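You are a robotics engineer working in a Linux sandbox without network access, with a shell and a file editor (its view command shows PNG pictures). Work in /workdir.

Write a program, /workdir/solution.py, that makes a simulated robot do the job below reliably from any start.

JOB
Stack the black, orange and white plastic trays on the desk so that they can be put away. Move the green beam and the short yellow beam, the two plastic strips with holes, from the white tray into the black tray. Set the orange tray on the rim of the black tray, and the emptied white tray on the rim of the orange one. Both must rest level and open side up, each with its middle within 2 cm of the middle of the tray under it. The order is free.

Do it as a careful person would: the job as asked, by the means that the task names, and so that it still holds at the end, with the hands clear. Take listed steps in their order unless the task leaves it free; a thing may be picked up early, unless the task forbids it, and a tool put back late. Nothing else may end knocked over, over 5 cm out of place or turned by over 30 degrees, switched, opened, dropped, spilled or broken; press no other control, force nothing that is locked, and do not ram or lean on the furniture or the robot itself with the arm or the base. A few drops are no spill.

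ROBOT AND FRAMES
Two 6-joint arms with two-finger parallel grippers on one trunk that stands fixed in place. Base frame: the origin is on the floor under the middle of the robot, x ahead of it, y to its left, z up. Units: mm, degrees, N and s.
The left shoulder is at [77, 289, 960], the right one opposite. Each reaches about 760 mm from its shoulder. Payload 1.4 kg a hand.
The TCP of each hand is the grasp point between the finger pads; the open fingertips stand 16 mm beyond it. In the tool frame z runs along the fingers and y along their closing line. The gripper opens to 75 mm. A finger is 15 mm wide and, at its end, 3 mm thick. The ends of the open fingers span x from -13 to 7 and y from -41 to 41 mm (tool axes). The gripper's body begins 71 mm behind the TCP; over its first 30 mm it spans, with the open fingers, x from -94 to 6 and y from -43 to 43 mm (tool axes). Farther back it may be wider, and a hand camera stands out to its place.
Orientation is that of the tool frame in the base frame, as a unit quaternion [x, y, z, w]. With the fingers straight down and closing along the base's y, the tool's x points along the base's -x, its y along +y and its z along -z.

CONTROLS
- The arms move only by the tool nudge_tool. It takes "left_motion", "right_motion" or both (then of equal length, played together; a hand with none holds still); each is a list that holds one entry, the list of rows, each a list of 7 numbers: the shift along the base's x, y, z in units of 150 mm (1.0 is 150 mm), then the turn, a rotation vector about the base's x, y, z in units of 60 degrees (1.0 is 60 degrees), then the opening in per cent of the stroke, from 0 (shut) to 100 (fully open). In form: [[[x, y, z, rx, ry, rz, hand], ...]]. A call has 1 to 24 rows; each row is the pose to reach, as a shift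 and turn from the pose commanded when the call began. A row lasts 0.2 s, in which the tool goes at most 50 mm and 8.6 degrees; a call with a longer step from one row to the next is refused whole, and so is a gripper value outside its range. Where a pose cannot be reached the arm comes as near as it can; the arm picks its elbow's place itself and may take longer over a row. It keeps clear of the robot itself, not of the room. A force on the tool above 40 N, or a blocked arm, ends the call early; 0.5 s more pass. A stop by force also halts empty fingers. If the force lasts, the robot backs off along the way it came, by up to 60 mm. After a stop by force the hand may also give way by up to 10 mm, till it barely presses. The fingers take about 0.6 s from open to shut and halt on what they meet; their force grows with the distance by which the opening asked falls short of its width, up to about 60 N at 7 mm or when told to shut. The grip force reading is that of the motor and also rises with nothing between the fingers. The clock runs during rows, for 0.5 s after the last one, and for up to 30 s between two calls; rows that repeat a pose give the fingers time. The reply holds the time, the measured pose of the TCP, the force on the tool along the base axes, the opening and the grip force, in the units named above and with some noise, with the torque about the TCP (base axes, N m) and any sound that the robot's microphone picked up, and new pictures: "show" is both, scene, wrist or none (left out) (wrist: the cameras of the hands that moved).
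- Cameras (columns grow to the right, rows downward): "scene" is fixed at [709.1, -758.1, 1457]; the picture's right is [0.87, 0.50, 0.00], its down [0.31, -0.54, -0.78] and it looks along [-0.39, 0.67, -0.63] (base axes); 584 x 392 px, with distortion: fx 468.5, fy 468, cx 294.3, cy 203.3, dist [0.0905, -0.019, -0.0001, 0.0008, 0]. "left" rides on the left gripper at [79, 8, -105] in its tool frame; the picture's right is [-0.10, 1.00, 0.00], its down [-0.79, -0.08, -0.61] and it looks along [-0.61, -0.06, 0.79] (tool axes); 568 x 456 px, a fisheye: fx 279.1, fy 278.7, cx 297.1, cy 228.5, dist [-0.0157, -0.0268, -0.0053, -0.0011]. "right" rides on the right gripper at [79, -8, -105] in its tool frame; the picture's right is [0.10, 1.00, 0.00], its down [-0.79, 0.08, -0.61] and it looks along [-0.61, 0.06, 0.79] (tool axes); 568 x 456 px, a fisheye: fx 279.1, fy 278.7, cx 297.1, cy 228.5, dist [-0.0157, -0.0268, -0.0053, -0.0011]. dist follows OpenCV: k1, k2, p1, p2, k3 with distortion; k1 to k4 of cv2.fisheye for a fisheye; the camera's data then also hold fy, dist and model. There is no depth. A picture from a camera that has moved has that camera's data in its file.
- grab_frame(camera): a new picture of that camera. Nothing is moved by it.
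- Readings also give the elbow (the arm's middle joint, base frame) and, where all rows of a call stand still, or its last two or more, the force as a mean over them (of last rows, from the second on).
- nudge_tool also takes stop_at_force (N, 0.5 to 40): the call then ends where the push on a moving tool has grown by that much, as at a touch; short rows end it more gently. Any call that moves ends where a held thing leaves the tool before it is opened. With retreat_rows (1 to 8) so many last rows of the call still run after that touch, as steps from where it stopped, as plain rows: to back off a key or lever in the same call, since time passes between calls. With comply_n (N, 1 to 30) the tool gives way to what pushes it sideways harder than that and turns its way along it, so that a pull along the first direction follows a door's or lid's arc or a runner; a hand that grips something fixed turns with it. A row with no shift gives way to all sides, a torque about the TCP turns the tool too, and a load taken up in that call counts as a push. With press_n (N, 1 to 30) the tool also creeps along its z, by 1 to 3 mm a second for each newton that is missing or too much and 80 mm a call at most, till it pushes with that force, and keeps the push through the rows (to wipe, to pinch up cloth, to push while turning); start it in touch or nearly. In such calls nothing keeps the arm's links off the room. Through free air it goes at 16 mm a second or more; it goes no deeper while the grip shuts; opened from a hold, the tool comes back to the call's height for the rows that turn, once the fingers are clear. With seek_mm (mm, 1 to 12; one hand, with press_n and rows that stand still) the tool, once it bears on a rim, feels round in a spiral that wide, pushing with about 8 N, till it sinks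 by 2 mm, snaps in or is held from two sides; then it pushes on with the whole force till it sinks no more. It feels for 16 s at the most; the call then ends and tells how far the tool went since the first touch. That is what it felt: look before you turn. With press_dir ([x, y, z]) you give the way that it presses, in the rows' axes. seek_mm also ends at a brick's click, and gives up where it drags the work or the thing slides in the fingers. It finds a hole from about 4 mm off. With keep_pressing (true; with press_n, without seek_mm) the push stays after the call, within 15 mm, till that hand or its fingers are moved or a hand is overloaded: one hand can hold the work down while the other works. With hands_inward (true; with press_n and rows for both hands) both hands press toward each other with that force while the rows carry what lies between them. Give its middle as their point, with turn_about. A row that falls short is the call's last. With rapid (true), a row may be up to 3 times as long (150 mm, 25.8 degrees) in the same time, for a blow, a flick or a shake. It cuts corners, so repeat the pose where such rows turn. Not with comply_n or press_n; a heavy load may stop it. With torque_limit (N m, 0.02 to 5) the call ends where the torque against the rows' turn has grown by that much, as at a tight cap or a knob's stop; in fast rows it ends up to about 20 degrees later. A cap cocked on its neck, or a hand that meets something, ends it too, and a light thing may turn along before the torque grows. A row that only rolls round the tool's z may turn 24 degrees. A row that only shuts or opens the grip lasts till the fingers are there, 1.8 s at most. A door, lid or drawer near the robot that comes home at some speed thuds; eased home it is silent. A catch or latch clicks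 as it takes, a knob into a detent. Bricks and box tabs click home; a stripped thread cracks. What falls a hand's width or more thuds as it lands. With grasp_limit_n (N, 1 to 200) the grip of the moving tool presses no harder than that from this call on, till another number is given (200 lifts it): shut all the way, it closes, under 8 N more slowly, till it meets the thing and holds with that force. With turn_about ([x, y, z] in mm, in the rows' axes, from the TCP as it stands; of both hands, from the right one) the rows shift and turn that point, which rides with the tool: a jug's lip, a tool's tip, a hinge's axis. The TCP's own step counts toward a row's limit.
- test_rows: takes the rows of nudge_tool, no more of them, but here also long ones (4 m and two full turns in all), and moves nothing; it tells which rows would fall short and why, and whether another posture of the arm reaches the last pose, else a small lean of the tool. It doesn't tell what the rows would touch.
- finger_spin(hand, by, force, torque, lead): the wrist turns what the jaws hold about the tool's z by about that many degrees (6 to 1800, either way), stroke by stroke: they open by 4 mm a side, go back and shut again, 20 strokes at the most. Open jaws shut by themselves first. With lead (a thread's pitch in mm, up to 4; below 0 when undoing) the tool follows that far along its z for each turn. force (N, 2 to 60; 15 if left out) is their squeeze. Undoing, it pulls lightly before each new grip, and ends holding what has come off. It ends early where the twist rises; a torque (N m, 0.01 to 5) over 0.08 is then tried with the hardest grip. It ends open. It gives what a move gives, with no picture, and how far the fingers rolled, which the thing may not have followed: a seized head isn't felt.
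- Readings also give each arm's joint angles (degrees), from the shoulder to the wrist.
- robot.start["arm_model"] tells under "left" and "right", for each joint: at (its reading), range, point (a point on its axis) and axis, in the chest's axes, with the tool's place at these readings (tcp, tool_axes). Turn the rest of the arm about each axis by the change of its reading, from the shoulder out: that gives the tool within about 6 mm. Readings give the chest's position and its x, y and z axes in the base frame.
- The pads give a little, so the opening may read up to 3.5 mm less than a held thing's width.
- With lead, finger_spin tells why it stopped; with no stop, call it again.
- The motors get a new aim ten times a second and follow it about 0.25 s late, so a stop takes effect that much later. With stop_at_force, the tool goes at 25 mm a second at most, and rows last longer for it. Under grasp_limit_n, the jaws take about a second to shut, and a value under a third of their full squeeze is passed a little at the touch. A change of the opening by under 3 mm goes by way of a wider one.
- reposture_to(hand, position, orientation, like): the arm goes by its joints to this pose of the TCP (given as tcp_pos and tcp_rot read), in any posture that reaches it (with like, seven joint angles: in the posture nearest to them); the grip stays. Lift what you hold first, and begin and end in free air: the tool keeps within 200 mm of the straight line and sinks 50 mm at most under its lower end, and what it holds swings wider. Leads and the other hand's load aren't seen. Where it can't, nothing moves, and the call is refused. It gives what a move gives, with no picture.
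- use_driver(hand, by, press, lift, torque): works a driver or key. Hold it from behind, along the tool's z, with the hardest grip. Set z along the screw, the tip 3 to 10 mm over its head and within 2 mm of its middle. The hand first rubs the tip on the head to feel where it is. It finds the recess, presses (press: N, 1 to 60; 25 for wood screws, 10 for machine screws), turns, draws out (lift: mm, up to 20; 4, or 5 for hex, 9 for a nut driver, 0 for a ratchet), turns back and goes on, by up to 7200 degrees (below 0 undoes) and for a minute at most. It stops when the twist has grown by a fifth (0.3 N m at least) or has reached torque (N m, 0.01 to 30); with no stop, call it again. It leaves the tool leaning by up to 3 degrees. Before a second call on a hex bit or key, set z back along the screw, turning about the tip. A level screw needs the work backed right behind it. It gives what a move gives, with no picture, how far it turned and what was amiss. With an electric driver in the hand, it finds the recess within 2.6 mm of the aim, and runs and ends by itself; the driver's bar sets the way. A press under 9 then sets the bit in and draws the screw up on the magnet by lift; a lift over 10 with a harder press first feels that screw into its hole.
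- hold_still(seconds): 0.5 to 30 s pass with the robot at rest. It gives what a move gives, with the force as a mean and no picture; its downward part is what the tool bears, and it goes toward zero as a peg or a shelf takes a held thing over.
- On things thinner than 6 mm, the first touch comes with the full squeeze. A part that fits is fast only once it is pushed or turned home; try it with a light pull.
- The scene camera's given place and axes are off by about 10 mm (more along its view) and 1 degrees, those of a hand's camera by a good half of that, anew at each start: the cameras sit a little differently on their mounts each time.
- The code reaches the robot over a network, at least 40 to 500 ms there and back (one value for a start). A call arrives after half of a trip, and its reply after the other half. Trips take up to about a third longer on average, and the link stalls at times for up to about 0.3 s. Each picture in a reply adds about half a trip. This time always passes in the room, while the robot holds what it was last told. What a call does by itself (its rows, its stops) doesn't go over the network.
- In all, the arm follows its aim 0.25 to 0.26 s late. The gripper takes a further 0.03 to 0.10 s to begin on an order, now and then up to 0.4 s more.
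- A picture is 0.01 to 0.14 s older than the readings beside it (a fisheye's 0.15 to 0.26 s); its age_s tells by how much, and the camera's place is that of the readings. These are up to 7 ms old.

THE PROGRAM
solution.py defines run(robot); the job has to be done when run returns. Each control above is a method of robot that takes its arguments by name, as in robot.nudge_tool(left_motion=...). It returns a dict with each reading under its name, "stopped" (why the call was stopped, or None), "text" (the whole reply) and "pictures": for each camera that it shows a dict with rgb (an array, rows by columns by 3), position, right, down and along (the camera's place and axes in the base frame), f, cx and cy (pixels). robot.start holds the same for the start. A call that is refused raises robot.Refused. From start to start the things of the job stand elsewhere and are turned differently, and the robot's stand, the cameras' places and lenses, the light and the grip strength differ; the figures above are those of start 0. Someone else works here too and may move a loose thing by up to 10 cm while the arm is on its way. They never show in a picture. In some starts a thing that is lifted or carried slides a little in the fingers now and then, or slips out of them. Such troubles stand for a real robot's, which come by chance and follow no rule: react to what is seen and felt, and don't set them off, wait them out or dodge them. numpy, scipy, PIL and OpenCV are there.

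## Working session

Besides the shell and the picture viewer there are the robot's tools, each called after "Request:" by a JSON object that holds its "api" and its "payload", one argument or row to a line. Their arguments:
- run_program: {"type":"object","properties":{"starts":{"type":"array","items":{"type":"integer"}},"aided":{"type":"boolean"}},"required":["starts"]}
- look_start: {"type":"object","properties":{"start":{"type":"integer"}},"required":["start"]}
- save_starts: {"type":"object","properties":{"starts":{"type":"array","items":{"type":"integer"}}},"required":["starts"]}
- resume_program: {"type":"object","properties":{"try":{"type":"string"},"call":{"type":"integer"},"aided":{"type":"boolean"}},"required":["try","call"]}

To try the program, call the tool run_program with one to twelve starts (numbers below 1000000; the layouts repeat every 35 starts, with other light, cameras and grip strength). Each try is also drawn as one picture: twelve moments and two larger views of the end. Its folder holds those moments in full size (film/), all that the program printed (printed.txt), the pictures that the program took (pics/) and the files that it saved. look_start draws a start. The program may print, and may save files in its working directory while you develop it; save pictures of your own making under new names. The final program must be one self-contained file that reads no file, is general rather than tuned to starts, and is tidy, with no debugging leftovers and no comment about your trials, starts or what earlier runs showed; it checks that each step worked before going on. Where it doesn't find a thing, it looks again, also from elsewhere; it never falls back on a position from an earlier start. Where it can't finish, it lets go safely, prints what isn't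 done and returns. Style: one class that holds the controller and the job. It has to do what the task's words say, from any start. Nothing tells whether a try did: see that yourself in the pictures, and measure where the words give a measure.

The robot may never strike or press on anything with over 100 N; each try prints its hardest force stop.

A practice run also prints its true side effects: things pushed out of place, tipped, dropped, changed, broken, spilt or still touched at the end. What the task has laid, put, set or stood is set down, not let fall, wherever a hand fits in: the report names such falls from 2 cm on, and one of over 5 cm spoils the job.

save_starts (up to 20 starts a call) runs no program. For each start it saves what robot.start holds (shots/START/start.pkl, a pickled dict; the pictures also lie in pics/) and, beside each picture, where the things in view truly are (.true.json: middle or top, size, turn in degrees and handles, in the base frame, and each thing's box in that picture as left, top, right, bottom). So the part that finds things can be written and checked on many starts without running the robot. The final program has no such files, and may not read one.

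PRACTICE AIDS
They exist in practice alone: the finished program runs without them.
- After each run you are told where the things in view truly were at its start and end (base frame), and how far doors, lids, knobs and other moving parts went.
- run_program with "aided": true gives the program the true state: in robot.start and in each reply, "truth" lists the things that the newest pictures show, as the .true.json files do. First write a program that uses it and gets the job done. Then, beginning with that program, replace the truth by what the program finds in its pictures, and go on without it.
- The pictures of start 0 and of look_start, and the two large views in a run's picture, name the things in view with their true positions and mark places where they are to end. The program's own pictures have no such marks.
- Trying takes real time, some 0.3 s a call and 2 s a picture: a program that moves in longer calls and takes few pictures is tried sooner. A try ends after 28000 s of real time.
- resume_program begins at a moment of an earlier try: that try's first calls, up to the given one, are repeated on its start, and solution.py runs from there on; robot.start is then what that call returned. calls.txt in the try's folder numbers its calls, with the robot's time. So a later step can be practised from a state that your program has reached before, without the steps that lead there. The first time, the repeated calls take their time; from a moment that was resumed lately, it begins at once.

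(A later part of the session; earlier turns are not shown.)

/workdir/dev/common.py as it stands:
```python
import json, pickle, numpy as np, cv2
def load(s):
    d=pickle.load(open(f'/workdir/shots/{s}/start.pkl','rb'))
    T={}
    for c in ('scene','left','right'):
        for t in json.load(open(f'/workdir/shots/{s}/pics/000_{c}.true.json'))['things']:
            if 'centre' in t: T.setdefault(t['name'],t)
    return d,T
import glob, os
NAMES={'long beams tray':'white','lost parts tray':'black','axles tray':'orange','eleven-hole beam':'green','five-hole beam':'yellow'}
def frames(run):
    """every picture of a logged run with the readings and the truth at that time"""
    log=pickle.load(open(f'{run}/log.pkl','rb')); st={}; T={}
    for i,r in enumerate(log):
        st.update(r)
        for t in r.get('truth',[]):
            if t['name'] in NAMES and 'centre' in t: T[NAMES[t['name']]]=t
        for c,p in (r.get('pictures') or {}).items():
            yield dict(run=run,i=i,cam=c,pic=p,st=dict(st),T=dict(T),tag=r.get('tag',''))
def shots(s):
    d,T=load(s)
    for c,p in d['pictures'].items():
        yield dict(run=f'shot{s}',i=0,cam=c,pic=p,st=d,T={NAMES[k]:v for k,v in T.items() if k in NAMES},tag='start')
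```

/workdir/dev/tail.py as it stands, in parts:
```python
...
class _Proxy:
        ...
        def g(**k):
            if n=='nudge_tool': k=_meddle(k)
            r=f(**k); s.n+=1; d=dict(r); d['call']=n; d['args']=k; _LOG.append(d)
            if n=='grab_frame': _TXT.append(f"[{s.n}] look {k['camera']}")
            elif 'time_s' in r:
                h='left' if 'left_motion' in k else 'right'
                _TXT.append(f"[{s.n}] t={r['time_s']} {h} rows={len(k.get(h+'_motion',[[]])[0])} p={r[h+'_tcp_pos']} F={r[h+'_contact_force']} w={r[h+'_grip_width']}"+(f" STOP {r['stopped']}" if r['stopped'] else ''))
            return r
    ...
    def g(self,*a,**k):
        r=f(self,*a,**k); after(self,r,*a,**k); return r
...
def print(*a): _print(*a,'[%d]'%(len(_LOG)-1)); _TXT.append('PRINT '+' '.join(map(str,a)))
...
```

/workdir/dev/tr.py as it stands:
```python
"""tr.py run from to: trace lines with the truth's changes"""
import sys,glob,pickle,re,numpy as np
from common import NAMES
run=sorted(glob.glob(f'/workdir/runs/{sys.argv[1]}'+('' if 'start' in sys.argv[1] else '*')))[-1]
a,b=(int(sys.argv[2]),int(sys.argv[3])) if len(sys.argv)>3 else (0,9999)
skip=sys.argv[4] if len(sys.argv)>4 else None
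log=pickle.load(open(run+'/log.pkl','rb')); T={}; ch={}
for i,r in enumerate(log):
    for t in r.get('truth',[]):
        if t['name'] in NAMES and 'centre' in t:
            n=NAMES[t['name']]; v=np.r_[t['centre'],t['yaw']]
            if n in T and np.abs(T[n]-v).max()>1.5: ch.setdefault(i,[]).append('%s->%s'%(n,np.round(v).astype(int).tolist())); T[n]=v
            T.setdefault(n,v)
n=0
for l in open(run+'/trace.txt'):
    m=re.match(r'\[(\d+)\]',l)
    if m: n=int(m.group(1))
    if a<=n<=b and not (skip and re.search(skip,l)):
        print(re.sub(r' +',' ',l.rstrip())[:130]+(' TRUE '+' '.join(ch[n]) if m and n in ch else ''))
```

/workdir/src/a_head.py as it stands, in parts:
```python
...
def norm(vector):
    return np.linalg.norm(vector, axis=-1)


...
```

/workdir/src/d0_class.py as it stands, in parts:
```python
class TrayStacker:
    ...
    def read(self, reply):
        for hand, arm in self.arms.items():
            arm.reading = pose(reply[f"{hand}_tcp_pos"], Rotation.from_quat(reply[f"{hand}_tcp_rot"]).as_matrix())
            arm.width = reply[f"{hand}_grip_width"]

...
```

Request:
{"api": "run_program", "payload": {
  "starts": [27,28,29],
  "aided": true
}}

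```text
start 27: the program ran to its end; ended at 355 s after 112 calls; force stops 0; side effects: none; picture: runs/014_start27/film.png
truly, at the start (base frame, mm): eleven-hole beam middle [550.0, -230.0, 749.0], turned -90.0 degrees; lost parts tray top [537.0, 81.0, 743.0], turned 87.0 degrees; five-hole beam middle [505.0, -230.0, 749.0], turned -90.0 degrees; axles tray middle [493.0, 301.0, 760.0], turned -90.0 degrees; lost parts tray middle [537.0, 81.0, 760.0], turned 87.0 degrees; long beams tray middle [530.0, -230.0, 760.0], turned -90.0 degrees; main keyboard first control key middle [437.0, -519.0, 757.0], slid to -0.0 (shut 0.0, open 4.0); main keyboard first system key middle [443.0, -542.0, 757.0], slid to -0.0 (shut 0.0, open 4.0); main keyboard first shift key middle [458.0, -523.0, 757.0], slid to -0.0 (shut 0.0, open 4.0); main keyboard first alt key middle [450.0, -565.0, 757.0], slid to -0.0 (shut 0.0, open 4.0); main keyboard caps lock key middle [475.0, -513.0, 757.0], slid to -0.0 (shut 0.0, open 4.0); main keyboard letter z key middle [466.0, -553.0, 757.0], slid to -0.0 (shut 0.0, open 4.0); main keyboard letter a key middle [482.0, -539.0, 757.0], slid to -0.0 (shut 0.0, open 4.0); main keyboard tab key middle [492.0, -506.0, 757.0], slid to -0.0 (shut 0.0, open 4.0); main keyboard letter x key middle [471.0, -571.0, 757.0], slid to -0.0 (shut 0.0, open 4.0); main keyboard letter s key middle [487.0, -557.0, 757.0], slid to -0.0 (shut 0.0, open 4.0)
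truly, at the end (base frame, mm): eleven-hole beam middle [470.0, 79.0, 749.0], turned -122.0 degrees; lost parts tray top [474.0, 91.0, 743.0], turned 85.0 degrees; five-hole beam middle [489.0, 45.0, 749.0], turned 47.0 degrees; axles tray middle [477.0, 92.0, 800.0], turned -33.0 degrees; lost parts tray middle [474.0, 91.0, 760.0], turned 85.0 degrees; long beams tray middle [476.0, 94.0, 840.0], turned -130.0 degrees; main keyboard first control key middle [437.0, -519.0, 757.0], slid to -0.0 (shut 0.0, open 4.0); main keyboard first shift key middle [458.0, -523.0, 757.0], slid to -0.0 (shut 0.0, open 4.0); main keyboard caps lock key middle [475.0, -513.0, 757.0], slid to -0.0 (shut 0.0, open 4.0); main keyboard first system key middle [443.0, -542.0, 757.0], slid to -0.0 (shut 0.0, open 4.0); main keyboard tab key middle [492.0, -506.0, 757.0], slid to -0.0 (shut 0.0, open 4.0); main keyboard grave key middle [509.0, -496.0, 757.0], slid to -0.0 (shut 0.0, open 4.0); main keyboard letter a key middle [482.0, -539.0, 757.0], slid to -0.0 (shut 0.0, open 4.0); red ball middle [570.0, -418.0, 766.0], turned -90.0 degrees; main keyboard letter z key middle [466.0, -553.0, 757.0], slid to -0.0 (shut 0.0, open 4.0); main keyboard first alt key middle [450.0, -565.0, 757.0], slid to -0.0 (shut 0.0, open 4.0)
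truly, parts that move: main keyboard first control key slides from 0 (shut) to 4 (open) mm: -0 at the start, -0 to -0 on the way, -0 at the end; main keyboard first system key slides from 0 (shut) to 4 (open) mm: -0 at the start, -0 to -0 on the way, -0 at the end; main keyboard first shift key slides from 0 (shut) to 4 (open) mm: -0 at the start, -0 to -0 on the way, -0 at the end; main keyboard first alt key slides from 0 (shut) to 4 (open) mm: -0 at the start, -0 to -0 on the way, -0 at the end; main keyboard caps lock key slides from 0 (shut) to 4 (open) mm: -0 at the start, -0 to -0 on the way, -0 at the end; main keyboard letter z key slides from 0 (shut) to 4 (open) mm: -0 at the start, -0 to -0 on the way, -0 at the end; main keyboard letter a key slides from 0 (shut) to 4 (open) mm: -0 at the start, -0 to -0 on the way, -0 at the end; main keyboard tab key slides from 0 (shut) to 4 (open) mm: -0 at the start, -0 to -0 on the way, -0 at the end
the green beam has slipped out of the fingers [12]
the yellow beam has slipped out of the fingers [44]
done [112]

start 28: the program ran to its end; ended at 331 s after 119 calls; force stops 0; side effects: none; picture: runs/014_start28/film.png
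truly, at the start (base frame, mm): eleven-hole beam middle [550.0, -180.0, 749.0], turned -90.0 degrees; lost parts tray top [483.0, 58.0, 743.0], turned 51.0 degrees; five-hole beam middle [505.0, -180.0, 749.0], turned -90.0 degrees; axles tray middle [523.0, 320.0, 760.0], turned -90.0 degrees; lost parts tray middle [483.0, 58.0, 760.0], turned 51.0 degrees; long beams tray middle [530.0, -180.0, 760.0], turned -90.0 degrees; main keyboard first control key middle [437.0, -469.0, 757.0], slid to -0.0 (shut 0.0, open 4.0); main keyboard first system key middle [443.0, -492.0, 757.0], slid to -0.0 (shut 0.0, open 4.0); main keyboard first shift key middle [458.0, -473.0, 757.0], slid to -0.0 (shut 0.0, open 4.0); main keyboard first alt key middle [450.0, -515.0, 757.0], slid to -0.0 (shut 0.0, open 4.0); main keyboard letter z key middle [466.0, -503.0, 757.0], slid to -0.0 (shut 0.0, open 4.0); main keyboard caps lock key middle [475.0, -463.0, 757.0], slid to -0.0 (shut 0.0, open 4.0); main keyboard letter x key middle [471.0, -521.0, 757.0], slid to -0.0 (shut 0.0, open 4.0); main keyboard letter a key middle [482.0, -489.0, 757.0], slid to -0.0 (shut 0.0, open 4.0); main keyboard tab key middle [492.0, -456.0, 757.0], slid to -0.0 (shut 0.0, open 4.0); main keyboard letter s key middle [487.0, -507.0, 757.0], slid to -0.0 (shut 0.0, open 4.0)
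truly, at the end (base frame, mm): eleven-hole beam middle [460.0, 37.0, 749.0], turned -167.0 degrees; lost parts tray top [483.0, 58.0, 743.0], turned 51.0 degrees; five-hole beam middle [467.0, 5.0, 749.0], turned -166.0 degrees; axles tray middle [483.0, 60.0, 800.0], turned -54.0 degrees; lost parts tray middle [483.0, 58.0, 760.0], turned 51.0 degrees; long beams tray middle [485.0, 64.0, 840.0], turned -138.0 degrees; main keyboard first control key middle [437.0, -469.0, 757.0], slid to -0.0 (shut 0.0, open 4.0); main keyboard first shift key middle [458.0, -473.0, 757.0], slid to -0.0 (shut 0.0, open 4.0); main keyboard first system key middle [443.0, -492.0, 757.0], slid to -0.0 (shut 0.0, open 4.0); main keyboard caps lock key middle [475.0, -463.0, 757.0], slid to -0.0 (shut 0.0, open 4.0); main keyboard tab key middle [492.0, -456.0, 757.0], slid to -0.0 (shut 0.0, open 4.0); main keyboard grave key middle [509.0, -446.0, 757.0], slid to -0.0 (shut 0.0, open 4.0); main keyboard first alt key middle [450.0, -515.0, 757.0], slid to -0.0 (shut 0.0, open 4.0); main keyboard letter z key middle [466.0, -503.0, 757.0], slid to -0.0 (shut 0.0, open 4.0); main keyboard letter a key middle [482.0, -489.0, 757.0], slid to -0.0 (shut 0.0, open 4.0); main keyboard letter q key middle [499.0, -479.0, 757.0], slid to -0.0 (shut 0.0, open 4.0)
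truly, parts that move: main keyboard first control key slides from 0 (shut) to 4 (open) mm: -0 at the start, -0 to -0 on the way, -0 at the end; main keyboard first system key slides from 0 (shut) to 4 (open) mm: -0 at the start, -0 to -0 on the way, -0 at the end; main keyboard first shift key slides from 0 (shut) to 4 (open) mm: -0 at the start, -0 to -0 on the way, -0 at the end; main keyboard first alt key slides from 0 (shut) to 4 (open) mm: -0 at the start, -0 to -0 on the way, -0 at the end; main keyboard letter z key slides from 0 (shut) to 4 (open) mm: -0 at the start, -0 to -0 on the way, -0 at the end; main keyboard caps lock key slides from 0 (shut) to 4 (open) mm: -0 at the start, -0 to -0 on the way, -0 at the end; main keyboard letter x key slides from 0 (shut) to 4 (open) mm: -0 at the start, -0 to -0 on the way, -0 at the end; main keyboard letter a key slides from 0 (shut) to 4 (open) mm: -0 at the start, -0 to -0 on the way, -0 at the end
the green beam has slipped out of the fingers [13]
the yellow beam has slipped out of the fingers [49]
done [119]

start 29: the program ran to its end; ended at 807 s after 228 calls; force stops 0; side effects: empty tray was pushed out of place; picture: runs/014_start29/film.png
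truly, at the start (base frame, mm): eleven-hole beam middle [600.0, -230.0, 749.0], turned -90.0 degrees; lost parts tray top [586.0, -9.0, 743.0], turned -150.0 degrees; five-hole beam middle [555.0, -230.0, 749.0], turned -90.0 degrees; axles tray middle [636.0, 273.0, 760.0], turned -90.0 degrees; lost parts tray middle [586.0, -9.0, 760.0], turned -150.0 degrees; long beams tray middle [580.0, -230.0, 760.0], turned -90.0 degrees; main keyboard first control key middle [487.0, -519.0, 757.0], slid to -0.0 (shut 0.0, open 4.0); main keyboard first system key middle [493.0, -542.0, 757.0], slid to -0.0 (shut 0.0, open 4.0); main keyboard first alt key middle [500.0, -565.0, 757.0], slid to -0.0 (shut 0.0, open 4.0); main keyboard first shift key middle [508.0, -523.0, 757.0], slid to -0.0 (shut 0.0, open 4.0); main keyboard letter z key middle [516.0, -553.0, 757.0], slid to -0.0 (shut 0.0, open 4.0); main keyboard letter x key middle [521.0, -571.0, 757.0], slid to -0.0 (shut 0.0, open 4.0); main keyboard caps lock key middle [525.0, -514.0, 757.0], slid to -0.0 (shut 0.0, open 4.0); main keyboard letter a key middle [532.0, -539.0, 757.0], slid to -0.0 (shut 0.0, open 4.0); main keyboard letter c key middle [527.0, -590.0, 757.0], slid to -0.0 (shut 0.0, open 4.0); main keyboard letter s key middle [537.0, -557.0, 757.0], slid to -0.0 (shut 0.0, open 4.0)
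truly, at the end (base frame, mm): eleven-hole beam middle [667.0, -207.0, 749.0], turned -128.0 degrees; lost parts tray top [602.0, 209.0, 743.0], turned 166.0 degrees; five-hole beam middle [576.0, -186.0, 749.0], turned -121.0 degrees; axles tray middle [665.0, 358.0, 760.0], turned -104.0 degrees; lost parts tray middle [602.0, 209.0, 760.0], turned 166.0 degrees; long beams tray middle [611.0, -197.0, 760.0], turned -129.0 degrees; main keyboard first control key middle [487.0, -519.0, 757.0], slid to -0.0 (shut 0.0, open 4.0); main keyboard first shift key middle [508.0, -523.0, 757.0], slid to -0.0 (shut 0.0, open 4.0); main keyboard first system key middle [493.0, -542.0, 757.0], slid to -0.0 (shut 0.0, open 4.0); main keyboard caps lock key middle [525.0, -514.0, 757.0], slid to -0.0 (shut 0.0, open 4.0); main keyboard tab key middle [542.0, -506.0, 757.0], slid to -0.0 (shut 0.0, open 4.0); main keyboard grave key middle [559.0, -496.0, 757.0], slid to -0.0 (shut 0.0, open 4.0); main keyboard first alt key middle [500.0, -565.0, 757.0], slid to -0.0 (shut 0.0, open 4.0); main keyboard letter z key middle [516.0, -553.0, 757.0], slid to -0.0 (shut 0.0, open 4.0); main keyboard letter a key middle [532.0, -539.0, 757.0], slid to -0.0 (shut 0.0, open 4.0); main keyboard letter q key middle [549.0, -529.0, 757.0], slid to -0.0 (shut 0.0, open 4.0)
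truly, parts that move: main keyboard first control key slides from 0 (shut) to 4 (open) mm: -0 at the start, -0 to -0 on the way, -0 at the end; main keyboard first system key slides from 0 (shut) to 4 (open) mm: -0 at the start, -0 to -0 on the way, -0 at the end; main keyboard first alt key slides from 0 (shut) to 4 (open) mm: -0 at the start, -0 to -0 on the way, -0 at the end; main keyboard first shift key slides from 0 (shut) to 4 (open) mm: -0 at the start, -0 to -0 on the way, -0 at the end; main keyboard letter z key slides from 0 (shut) to 4 (open) mm: -0 at the start, -0 to -0 on the way, -0 at the end; main keyboard letter x key slides from 0 (shut) to 4 (open) mm: -0 at the start, -0 to -0 on the way, -0 at the end; main keyboard caps lock key slides from 0 (shut) to 4 (open) mm: -0 at the start, -0 to -0 on the way, -0 at the end; main keyboard letter a key slides from 0 (shut) to 4 (open) mm: -0 at the start, -0 to -0 on the way, -0 at the end
the green beam has slipped out of the fingers [13]
the right arm did not get there: out of reach [24]
a thing is not where it was [42]
a thing has been moved [69]
a thing has been moved [81]
a thing has been moved [89]
a thing has been moved [96]
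the fingers have missed the green beam [111]
a thing has been moved [118]
a thing has been moved [125]
a thing has been moved [132]
a thing has been moved [139]
a thing has been moved [146]
a thing has been moved [153]
a thing has been moved [160]
a thing has been moved [167]
a thing has been moved [174]
a thing has been moved [181]
a thing has been moved [188]
a thing has been moved [195]
a thing has been moved [204]
a thing has been moved [211]
a thing has been moved [218]
a thing has been moved [225]
the green beam is not in the black tray; the yellow beam is not in the black tray; the orange tray is not on the black one; the white tray is not on the orange one [228]
```

```bash
cd /workdir/dev; python3 tr.py 014_start29 9 46 "ball|miss"
```

```text
[9] look right
 fit white 0.71 0.78 [ 580.2 -227.8 741.2 90.8] tilt 1.4 [0.2 0.3 0.3 0.2 0.5 0.2]
 register white True [ 582.3 -230.6 740. 90.6] twist [ 0.6 -0.5 -2. ] shift [ 1.5 -0.8 2.9]
 beam green True [ 602.7 -229.3 744. -89.5]
[10] t=39.1 right rows=9 p=[601.8, -244.4, 763.9] F=[0.7, 0.9, 1.3] w=32.2
[11] t=40.4 right rows=2 p=[602.0, -244.2, 762.9] F=[1.1, -0.2, 1.5] w=8.4 TRUE green->[606, -230, 750, -96]
[12] t=42.2 right rows=6 p=[601.3, -244.4, 810.0] F=[0.3, 0.0, -2.6] w=8.4 TRUE green->[604, -230, 796, -96]
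 FORCED DROP green 2 20
[13] t=48.0 right rows=20 p=[556.3, -16.7, 816.7] F=[-6.6, -3.2, 0.5] w=0.0 TRUE green->[634, -209, 749, -93]
PRINT the green beam has slipped out of the fingers
[14] t=49.2 right rows=3 p=[556.5, -17.5, 825.2] F=[0.3, 0.3, -2.7] w=0.0
[15] t=53.5 right rows=18 p=[330.0, -350.4, 930.1] F=[1.2, 0.5, -1.4] w=75.1
[16] t=56.8 right rows=13 p=[495.9, -149.5, 913.8] F=[-11.1, -4.2, -3.2] w=75.1
[17] look right
 fit white 0.76 0.96 [ 581.3 -230.7 737.5 90.8] tilt 1.3 [0.7 0.4 0.8 0.7 0.4 0.4]
 register white True [ 582.3 -230.6 740. 90.7] twist [ 0.1 -1.7 -1.8] shift [-0.8 -3.2 4.9]
 beam green True [ 635.9 -209.2 744. 88.2]
 plan left green [46.8 3. 19.8] [180. 42. 16.] 1152.46
 plan right green [-24.8 3. 20.6] [ 0. 32.4 -16. ] 20.85
[18] t=65.1 right rows=6 p=[551.1, -226.5, 883.5] F=[2.6, 0.6, 1.2] w=75.1
[19] look right
 fit white 0.77 1.00 [ 581.5 -233.9 741.5 90.6] tilt 0.1 [0.4 0.3 0.5 0.6 0.4 0.3]
 register white True [ 582.3 -230.3 740. 90.6] twist [-0.1 -1.7 -1.8] shift [0. 0. 3.5]
 fit black 0.72 1.00 [585.2 -8.8 740.2 31.1] tilt 0.4 [0.6 1.1 0.8 0.4 0.3 0.4]
 beam yellow True [ 557.6 -230.7 744. -89.6]
 beam green True [ 636.1 -209. 744. 87.9]
 plan right green [-23.6 3. 20.4] [ 0. 34.7 -16. ] 20.66
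[20] t=74.9 right rows=19 p=[633.9, -231.4, 835.9] F=[-2.7, 1.2, -0.7] w=31.6
[21] look right
 fit white 0.66 0.63 [ 581.7 -227.8 740.8 91.3] tilt 0.9 [0.2 1.7 0.5 0.4 0.7 0.2]
 fit white 0.66 0.63 [ 581.7 -227.7 740.8 91.3] tilt 0.9 [0.2 1.7 0.5 0.4 0.7 0.2]
 register white True [ 582.3 -230.3 740. 91. ] twist [ 0.4 -1. -2. ] shift [ 0. -1.4 3. ]
 beam green True [ 636.2 -209.8 744. 88. ]
[22] t=79.5 right rows=11 p=[634.2, -231.7, 767.8] F=[0.8, 0.7, 2.4] w=31.6
[23] t=85.4 right rows=2 p=[630.0, -228.5, 781.6] F=[2.9, -1.8, 9.5] w=13.5 TRUE green->[635, -207, 764, -102] yellow->[548, -218, 753, -98] black->[594, 15, 760, -152] white->[574, -215, 767, -102]
[24] t=87.3 right rows=2 p=[626.1, -228.4, 791.3] F=[-5.6, -0.5, 0.0] w=32.2 TRUE green->[621, -200, 749, -101] yellow->[547, -217, 749, -100] white->[575, -214, 760, -103]
PRINT the right arm did not get there: out of reach
[25] t=89.0 right rows=5 p=[628.9, -231.2, 791.5] F=[7.8, 0.0, -3.0] w=32.2
[26] t=90.6 right rows=5 p=[632.7, -233.8, 796.7] F=[-2.1, 1.0, -0.3] w=32.2
[27] t=95.3 right rows=20 p=[335.4, -352.5, 892.8] F=[3.5, 0.0, 0.3] w=75.0 TRUE green->[610, -209, 749, -107] yellow->[534, -217, 749, -105] white->[561, -218, 760, -110]
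 plan left green [46.8 3. 19.8] [180. 42. 16.] 1178.95
 plan right green [-24.7 3. 20.6] [ 0. 32.2 -16. ] 20.86
[28] t=110.1 right rows=12 p=[556.3, -242.0, 853.5] F=[-6.6, -1.0, -0.5] w=75.0
[29] look right
 fit white 0.27 0.95 [ 563.8 -220.2 739.1 87.7] tilt 3.6 [0.8 0.7 1. 1.1 1. 0.9]
 fit white 0.75 0.88 [ 560.3 -218.5 739.4 71.5] tilt 1.3 [0.4 0.3 0.5 0.4 0.5 0.3]
 register white True [ 562.9 -216.6 740. 71.5] twist [ 0.3 -2.3 -2. ] shift [0. 0. 3.3]
 fit black 0.65 0.93 [591.7 17. 740.1 29.6] tilt 0.5 [0.9 1.6 0.9 0.4 0.3 0.6]
 beam yellow True [ 537.4 -215.8 744. -105.9]
 beam green True [ 612.4 -206. 744. 73.6]
 plan right green [-11.8 1.2 19.5] [ 0. 38.8 -6.1] 19.34
[30] t=118.8 right rows=16 p=[614.3, -222.0, 809.2] F=[-4.0, 0.3, -0.2] w=32.2
[31] look right
 fit white 0.64 0.61 [ 563.8 -214.1 740.2 71.6] tilt 1.4 [0.6 2.4 0.5 0.4 0.5 0.2]
 fit white 0.64 0.61 [ 563.8 -214.1 740.2 71.6] tilt 1.3 [0.7 2.5 0.5 0.4 0.5 0.2]
 register white True [ 562.9 -216.6 740. 71.5] twist [ 0.6 -1. -2.3] shift [-0.9 -0.8 3.3]
 beam green True [ 610.9 -207.3 744. 74. ]
[32] t=121.9 right rows=5 p=[612.6, -223.4, 804.3] F=[4.8, 0.5, -2.2] w=32.2
[33] look right
 fit white 0.61 0.63 [ 563. -216.9 740.8 71.4] tilt 0.3 [0.8 2.7 0.6 0.4 0.5 0.3]
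 fit white 0.61 0.63 [ 563. -217. 740.8 71.4] tilt 0.3 [0.8 2.9 0.6 0.4 0.5 0.3]
 register white True [ 562.9 -216.6 740. 71.5] twist [ 0.4 -0.8 -2.3] shift [-0.7 -0.2 2.3]
 beam green True [ 610.8 -206.8 744. 74. ]
[34] t=125.4 right rows=6 p=[612.1, -221.9, 807.2] F=[1.9, 0.2, -1.6] w=32.2
[35] look right
 fit white 0.63 0.61 [ 563. -214.7 739.9 71.8] tilt 0.1 [0.7 2.6 0.5 0.4 0.5 0.2]
 fit white 0.63 0.61 [ 563. -214.5 739.9 71.8] tilt 0.1 [0.8 2.7 0.6 0.4 0.5 0.2]
 register white True [ 562.9 -216.6 740. 71.7] twist [ 0.6 -0.8 -2.2] shift [-0.9 -2.2 2.6]
 beam green True [ 610.9 -207.1 744. 73.9]
[36] t=128.7 right rows=5 p=[612.9, -220.3, 808.9] F=[4.8, 1.5, -1.8] w=32.2
[37] t=131.9 right rows=13 p=[623.0, -214.9, 759.1] F=[-6.6, -0.5, 8.9] w=32.8 TRUE green->[621, -203, 749, -107] yellow->[546, -211, 749, -106] white->[572, -211, 760, -110]
[38] t=137.8 right rows=2 p=[621.7, -213.9, 761.1] F=[-0.6, -1.4, 10.3] w=12.6 TRUE green->[625, -203, 752, -110] yellow->[537, -206, 750, -106] white->[562, -207, 761, -110]
[39] t=139.6 right rows=6 p=[621.9, -217.4, 774.9] F=[-1.2, 0.3, -3.6] w=11.7 TRUE green->[625, -207, 763, -112] yellow->[537, -208, 755, -108] white->[562, -209, 768, -112]
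[40] t=143.7 right rows=12 p=[565.0, 1.6, 784.6] F=[-5.9, -4.5, 0.0] w=11.7 TRUE green->[573, 8, 772, -145] yellow->[498, 55, 771, -141] orange->[664, 354, 760, -105] black->[600, 205, 760, 165] white->[519, 41, 782, -145]
[41] look right
 fit black None
 fit black None
 register black False [591.7 17. 740. 29.6] twist [ 0.6 -0.8 -2.2] shift [-0.9 -2.2 2.6]
[42] look right
 fit black None
 fit black None
 register black False [591.7 17. 740. 29.6] twist [ 0.6 -0.8 -2.2] shift [-0.9 -2.2 2.6]
PRINT a thing is not where it was
[43] t=145.8 right rows=4 p=[567.1, -3.0, 774.7] F=[2.0, 2.8, -3.4] w=11.7 TRUE green->[573, 5, 761, -144] yellow->[499, 52, 760, -140] white->[520, 38, 771, -144]
[44] t=149.2 right rows=14 p=[624.9, -220.2, 777.2] F=[-8.6, 0.9, -0.4] w=11.7 TRUE green->[628, -208, 766, -112] yellow->[541, -209, 756, -108] white->[565, -210, 769, -112]
[45] t=150.7 right rows=4 p=[627.6, -215.7, 760.7] F=[-0.6, -1.9, 10.6] w=12.3 TRUE green->[631, -205, 751, -112] yellow->[543, -206, 749, -108] white->[568, -208, 761, -112]
[46] t=151.9 right rows=2 p=[635.5, -214.7, 757.8] F=[-4.8, -0.8, 8.6] w=22.6 TRUE green->[636, -203, 749, -110] yellow->[549, -205, 749, -107] white->[575, -206, 760, -111]
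```

View /workdir/runs/014_start29/film.png

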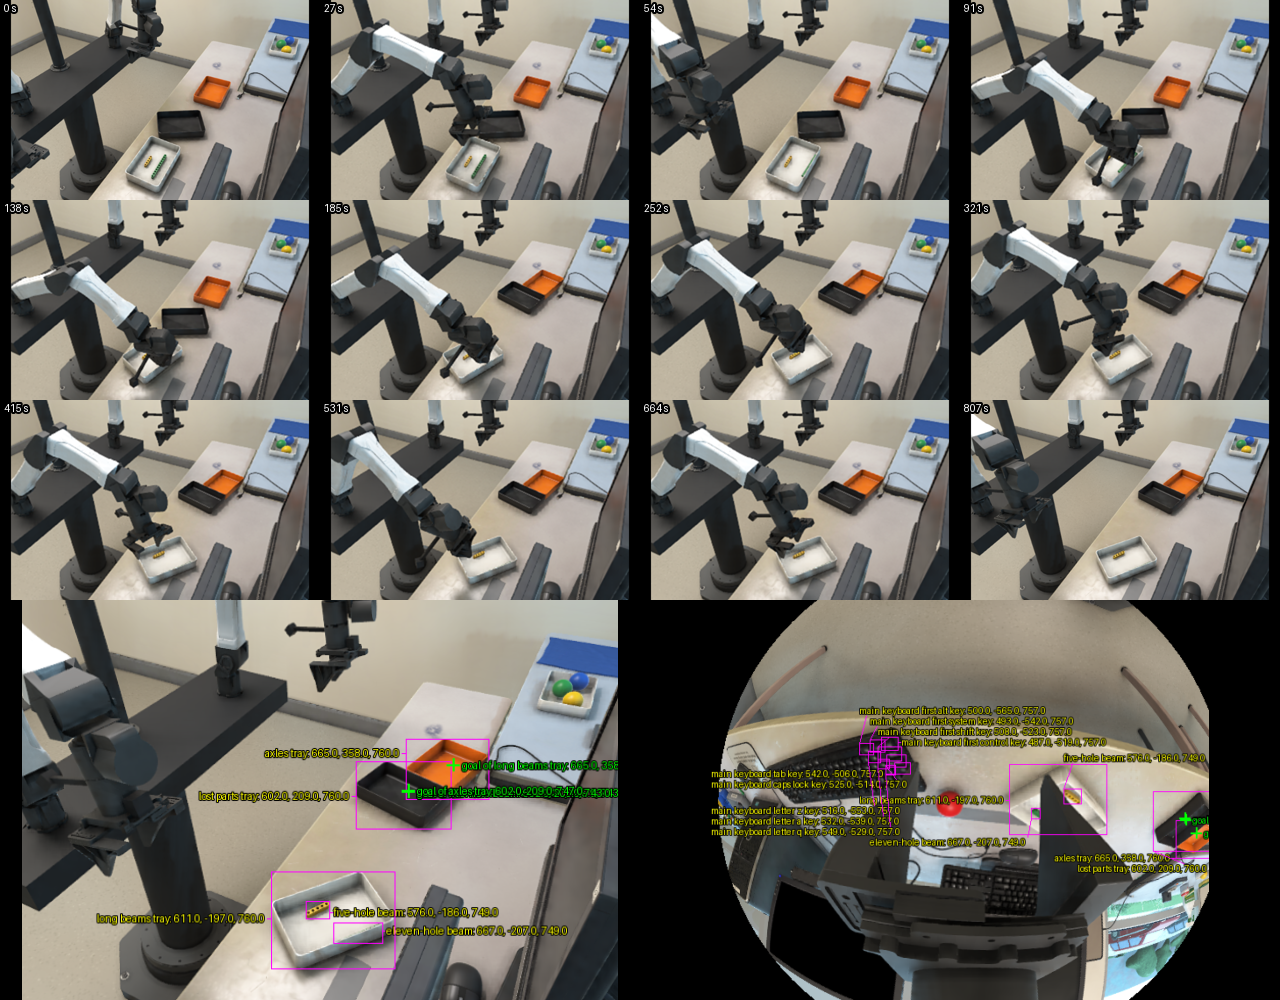

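```bash
cd /workdir/dev; python3 tr.py 014_start29 118 125 "ball|fit"; for r in 27 28; do python3 tr.py 014_start$r 0 75 | grep -A3 "FORCED" | grep -o "TRUE.*"; done; python3 - <<'E'
from common import *
d,T=load(0)
for k in T:
    if 'beam' in k and 'tray' not in k or k in('green','yellow'): print(k,T[k]['size'])
E
```

```text
[118] look right
 register white False [ 492.8 -129.8 740. 55.1] twist [ 1.2 2.3 -5.3] shift [ 9.2 18.4 -45.3]
 beam green True [ 637.5 -249.4 740. 54.9]
PRINT a thing has been moved
[119] t=370.4 right rows=3 p=[584.5, -290.6, 852.7] F=[1.5, 0.5, -0.4] w=32.0
 miss [-7.5 2. 24.6 0.3 1.8 -0.4] ang [59.1 41.9 8.6]
[120] t=371.8 right rows=4 p=[591.0, -293.8, 851.4] F=[-11.5, 3.1, -0.9] w=32.0
 miss [-6.5 3.2 25.9 0.2 1.4 -0.4] ang [61.1 42.5 6.3]
[121] t=376.2 right rows=19 p=[325.5, -372.5, 942.0] F=[1.3, 0.3, -1.3] w=74.6
 miss [-4.7 4.1 33.3 0.4 1. -0.6] ang [ 0. 10. 0.]
 plan left green [36.5 3. 19.8] [180. 42. 16.] 8067.98
 plan right green [-36.7 2.3 19.6] [ 0. 41.9 -12.2] 1084.79
[122] t=386.9 right rows=13 p=[582.3, -290.1, 880.0] F=[-10.9, -0.6, -1.1] w=74.6
 miss [-4.6 4.6 33.3 0.1 0.6 -0.7] ang [-21.6 23.6 0. ]
[123] look right
 register white False [ 492.8 -129.8 740. 55.1] twist [ 1.2 2.3 -5.3] shift [ 9.2 18.4 -45.3]
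 beam yellow True [ 546.8 -193.9 740. -117.8]
 beam green True [ 605.1 -217.3 740. 58. ]
 plan right green [-47. 1.6 19.3] [ 0. 42. -8.3] 1083.49
[124] t=397.7 right rows=18 p=[574.5, -279.5, 860.2] F=[-5.5, 1.1, 1.1] w=31.4
 miss [-4.8 4.7 33.4 0.4 0.9 -0.2] ang [58. 42. -8.3]
[125] look right
 register white False [ 492.8 -129.8 740. 55.1] twist [ 1.2 2.3 -5.3] shift [ 9.2 18.4 -45.3]
 beam green True [ 632.8 -237.1 740. 54.5]
PRINT a thing has been moved
TRUE green->[552, -200, 749, -114] black->[474, 91, 760, 85]
TRUE yellow->[486, -39, 745, 115]
TRUE green->[546, -160, 749, -92]
TRUE yellow->[498, -147, 749, -100]
eleven-hole beam [109.0, 10.0, 10.0]
five-hole beam [49.0, 10.0, 10.0]
```

```bash
cd /workdir/dev; cat > t13.py <<'E'
import re,glob,numpy as np
A=[]
for f in sorted(glob.glob('/workdir/runs/01[0-3]*/trace.txt')+glob.glob('/workdir/runs/009*/trace.txt')):
    for m in re.finditer(r'True .* twist \[(.*?)\] shift \[(.*?)\]',open(f).read()):
        t,s=(np.array(g.split(),float) for g in m.groups()); A.append((np.linalg.norm(t),np.linalg.norm(s[:2]),abs(s[2])))
A=np.array(A); print(len(A)); print(np.percentile(A,[50,90,99,100],axis=0).round(1))
E
python3 t13.py
```

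```text
540
[[ 3.2  2.7  2.8]
 [ 5.5  9.1  7.2]
 [ 6.8 26.4 12. ]
 [11.3 30.8 22.4]]
```

```bash
cd /workdir/dev; cat >> t13.py <<'E'
for f in sorted(glob.glob('/workdir/runs/01[0-3]*/trace.txt')+glob.glob('/workdir/runs/009*/trace.txt')):
    n=0
    for l in open(f):
        m=re.match(r'\[(\d+)\]',l)
        if m: n=m.group(1)
        m=re.search(r'True .* twist \[(.*?)\] shift \[(.*?)\]',l)
        if m:
            t,s=(np.array(g.split(),float) for g in m.groups())
            if np.linalg.norm(t)>7.5 or np.linalg.norm(s[:2])>20 or abs(s[2])>12: print(f.split('/')[3],n,re.sub(' +',' ',l.strip()))
E
python3 t13.py | tail -n +6
```

```text
009_start12 21 register black True [535.7 171.6 740. 157.3] twist [ 1.3 3.3 -1.1] shift [ -1.6 1.8 -13.1]
009_start12 38 register black True [535.7 171.6 740. 157.2] twist [-0.4 3.2 -0.8] shift [ -1.3 2. -13.8]
009_start7 77 register orange True [655. -44.1 780. 101. ] twist [ 0.4 3.9 -3.4] shift [ 9. -0.3 -18.2]
009_start7 84 register white True [ 588.5 -282. 740. 92.4] twist [ 3.2 -7.3 -1.8] shift [-25.3 7.7 -22.4]
009_start7 91 register white True [ 608.6 -295.3 740. 92.3] twist [ 3.8 -9.6 -2.3] shift [ 0. 0. -5.3]
009_start7 94 register orange True [655. -44.1 780. 101.2] twist [-0.3 4.1 -2.6] shift [ 4.9 2.1 -17. ]
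009_start7 95 register white True [ 608.6 -295.3 740. 91. ] twist [ 3.6 -10.2 -3.3] shift [18.7 -9.9 -2.4]
009_start7 97 register white True [ 608.6 -295.3 740. 89.7] twist [ 0.9 -2.9 -1.6] shift [ 16.9 -17.9 4.3]
009_start7 99 register white True [ 608.6 -295.3 740. 90.1] twist [ 1.1 -2.2 -1.5] shift [ 16.9 -16.9 6.6]
009_start7 101 register white True [ 608.6 -295.3 740. 89.8] twist [ 0.9 -3. -1.6] shift [ 26.9 -14.1 5.2]
009_start7 103 register white True [ 608.6 -295.3 740. 89.3] twist [ 0.7 -3.1 -1.8] shift [ 17.4 -14. 4.2]
009_start7 105 register white True [ 608.6 -295.3 740. 89.7] twist [ 0.8 -4. -1.5] shift [ 21. -16. 3.7]
012_start20 42 register black True [480.9 -22.3 740. 158. ] twist [-2.8 -1.2 -0.2] shift [ 22.2 -21.4 -4. ]
012_start20 43 register black True [480.9 -22.3 740. 157.9] twist [-5.6 -1.5 -0.1] shift [ 24. -18.9 -3.6]
012_start20 45 register black True [480.9 -22.3 740. 157.8] twist [-5.5 -1.1 -0.3] shift [ 23.9 -18.3 -6.1]
012_start20 47 register black True [480.9 -22.3 740. 157.8] twist [-5.8 -0.4 -0.3] shift [ 23. -16.1 -5.9]
013_start20 16 register black True [476.2 -19. 740. 157.8] twist [-5.5 -1.3 0.4] shift [ 15. -13.3 -3.8]
013_start20 18 register black True [476.2 -19. 740. 157.5] twist [-6.2 -0.8 0.3] shift [ 16.9 -13.5 -4.6]
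013_start20 79 register orange True [481.2 -19.3 780. 66.1] twist [ 1. -1.2 2.6] shift [19.2 6.4 1.6]
```

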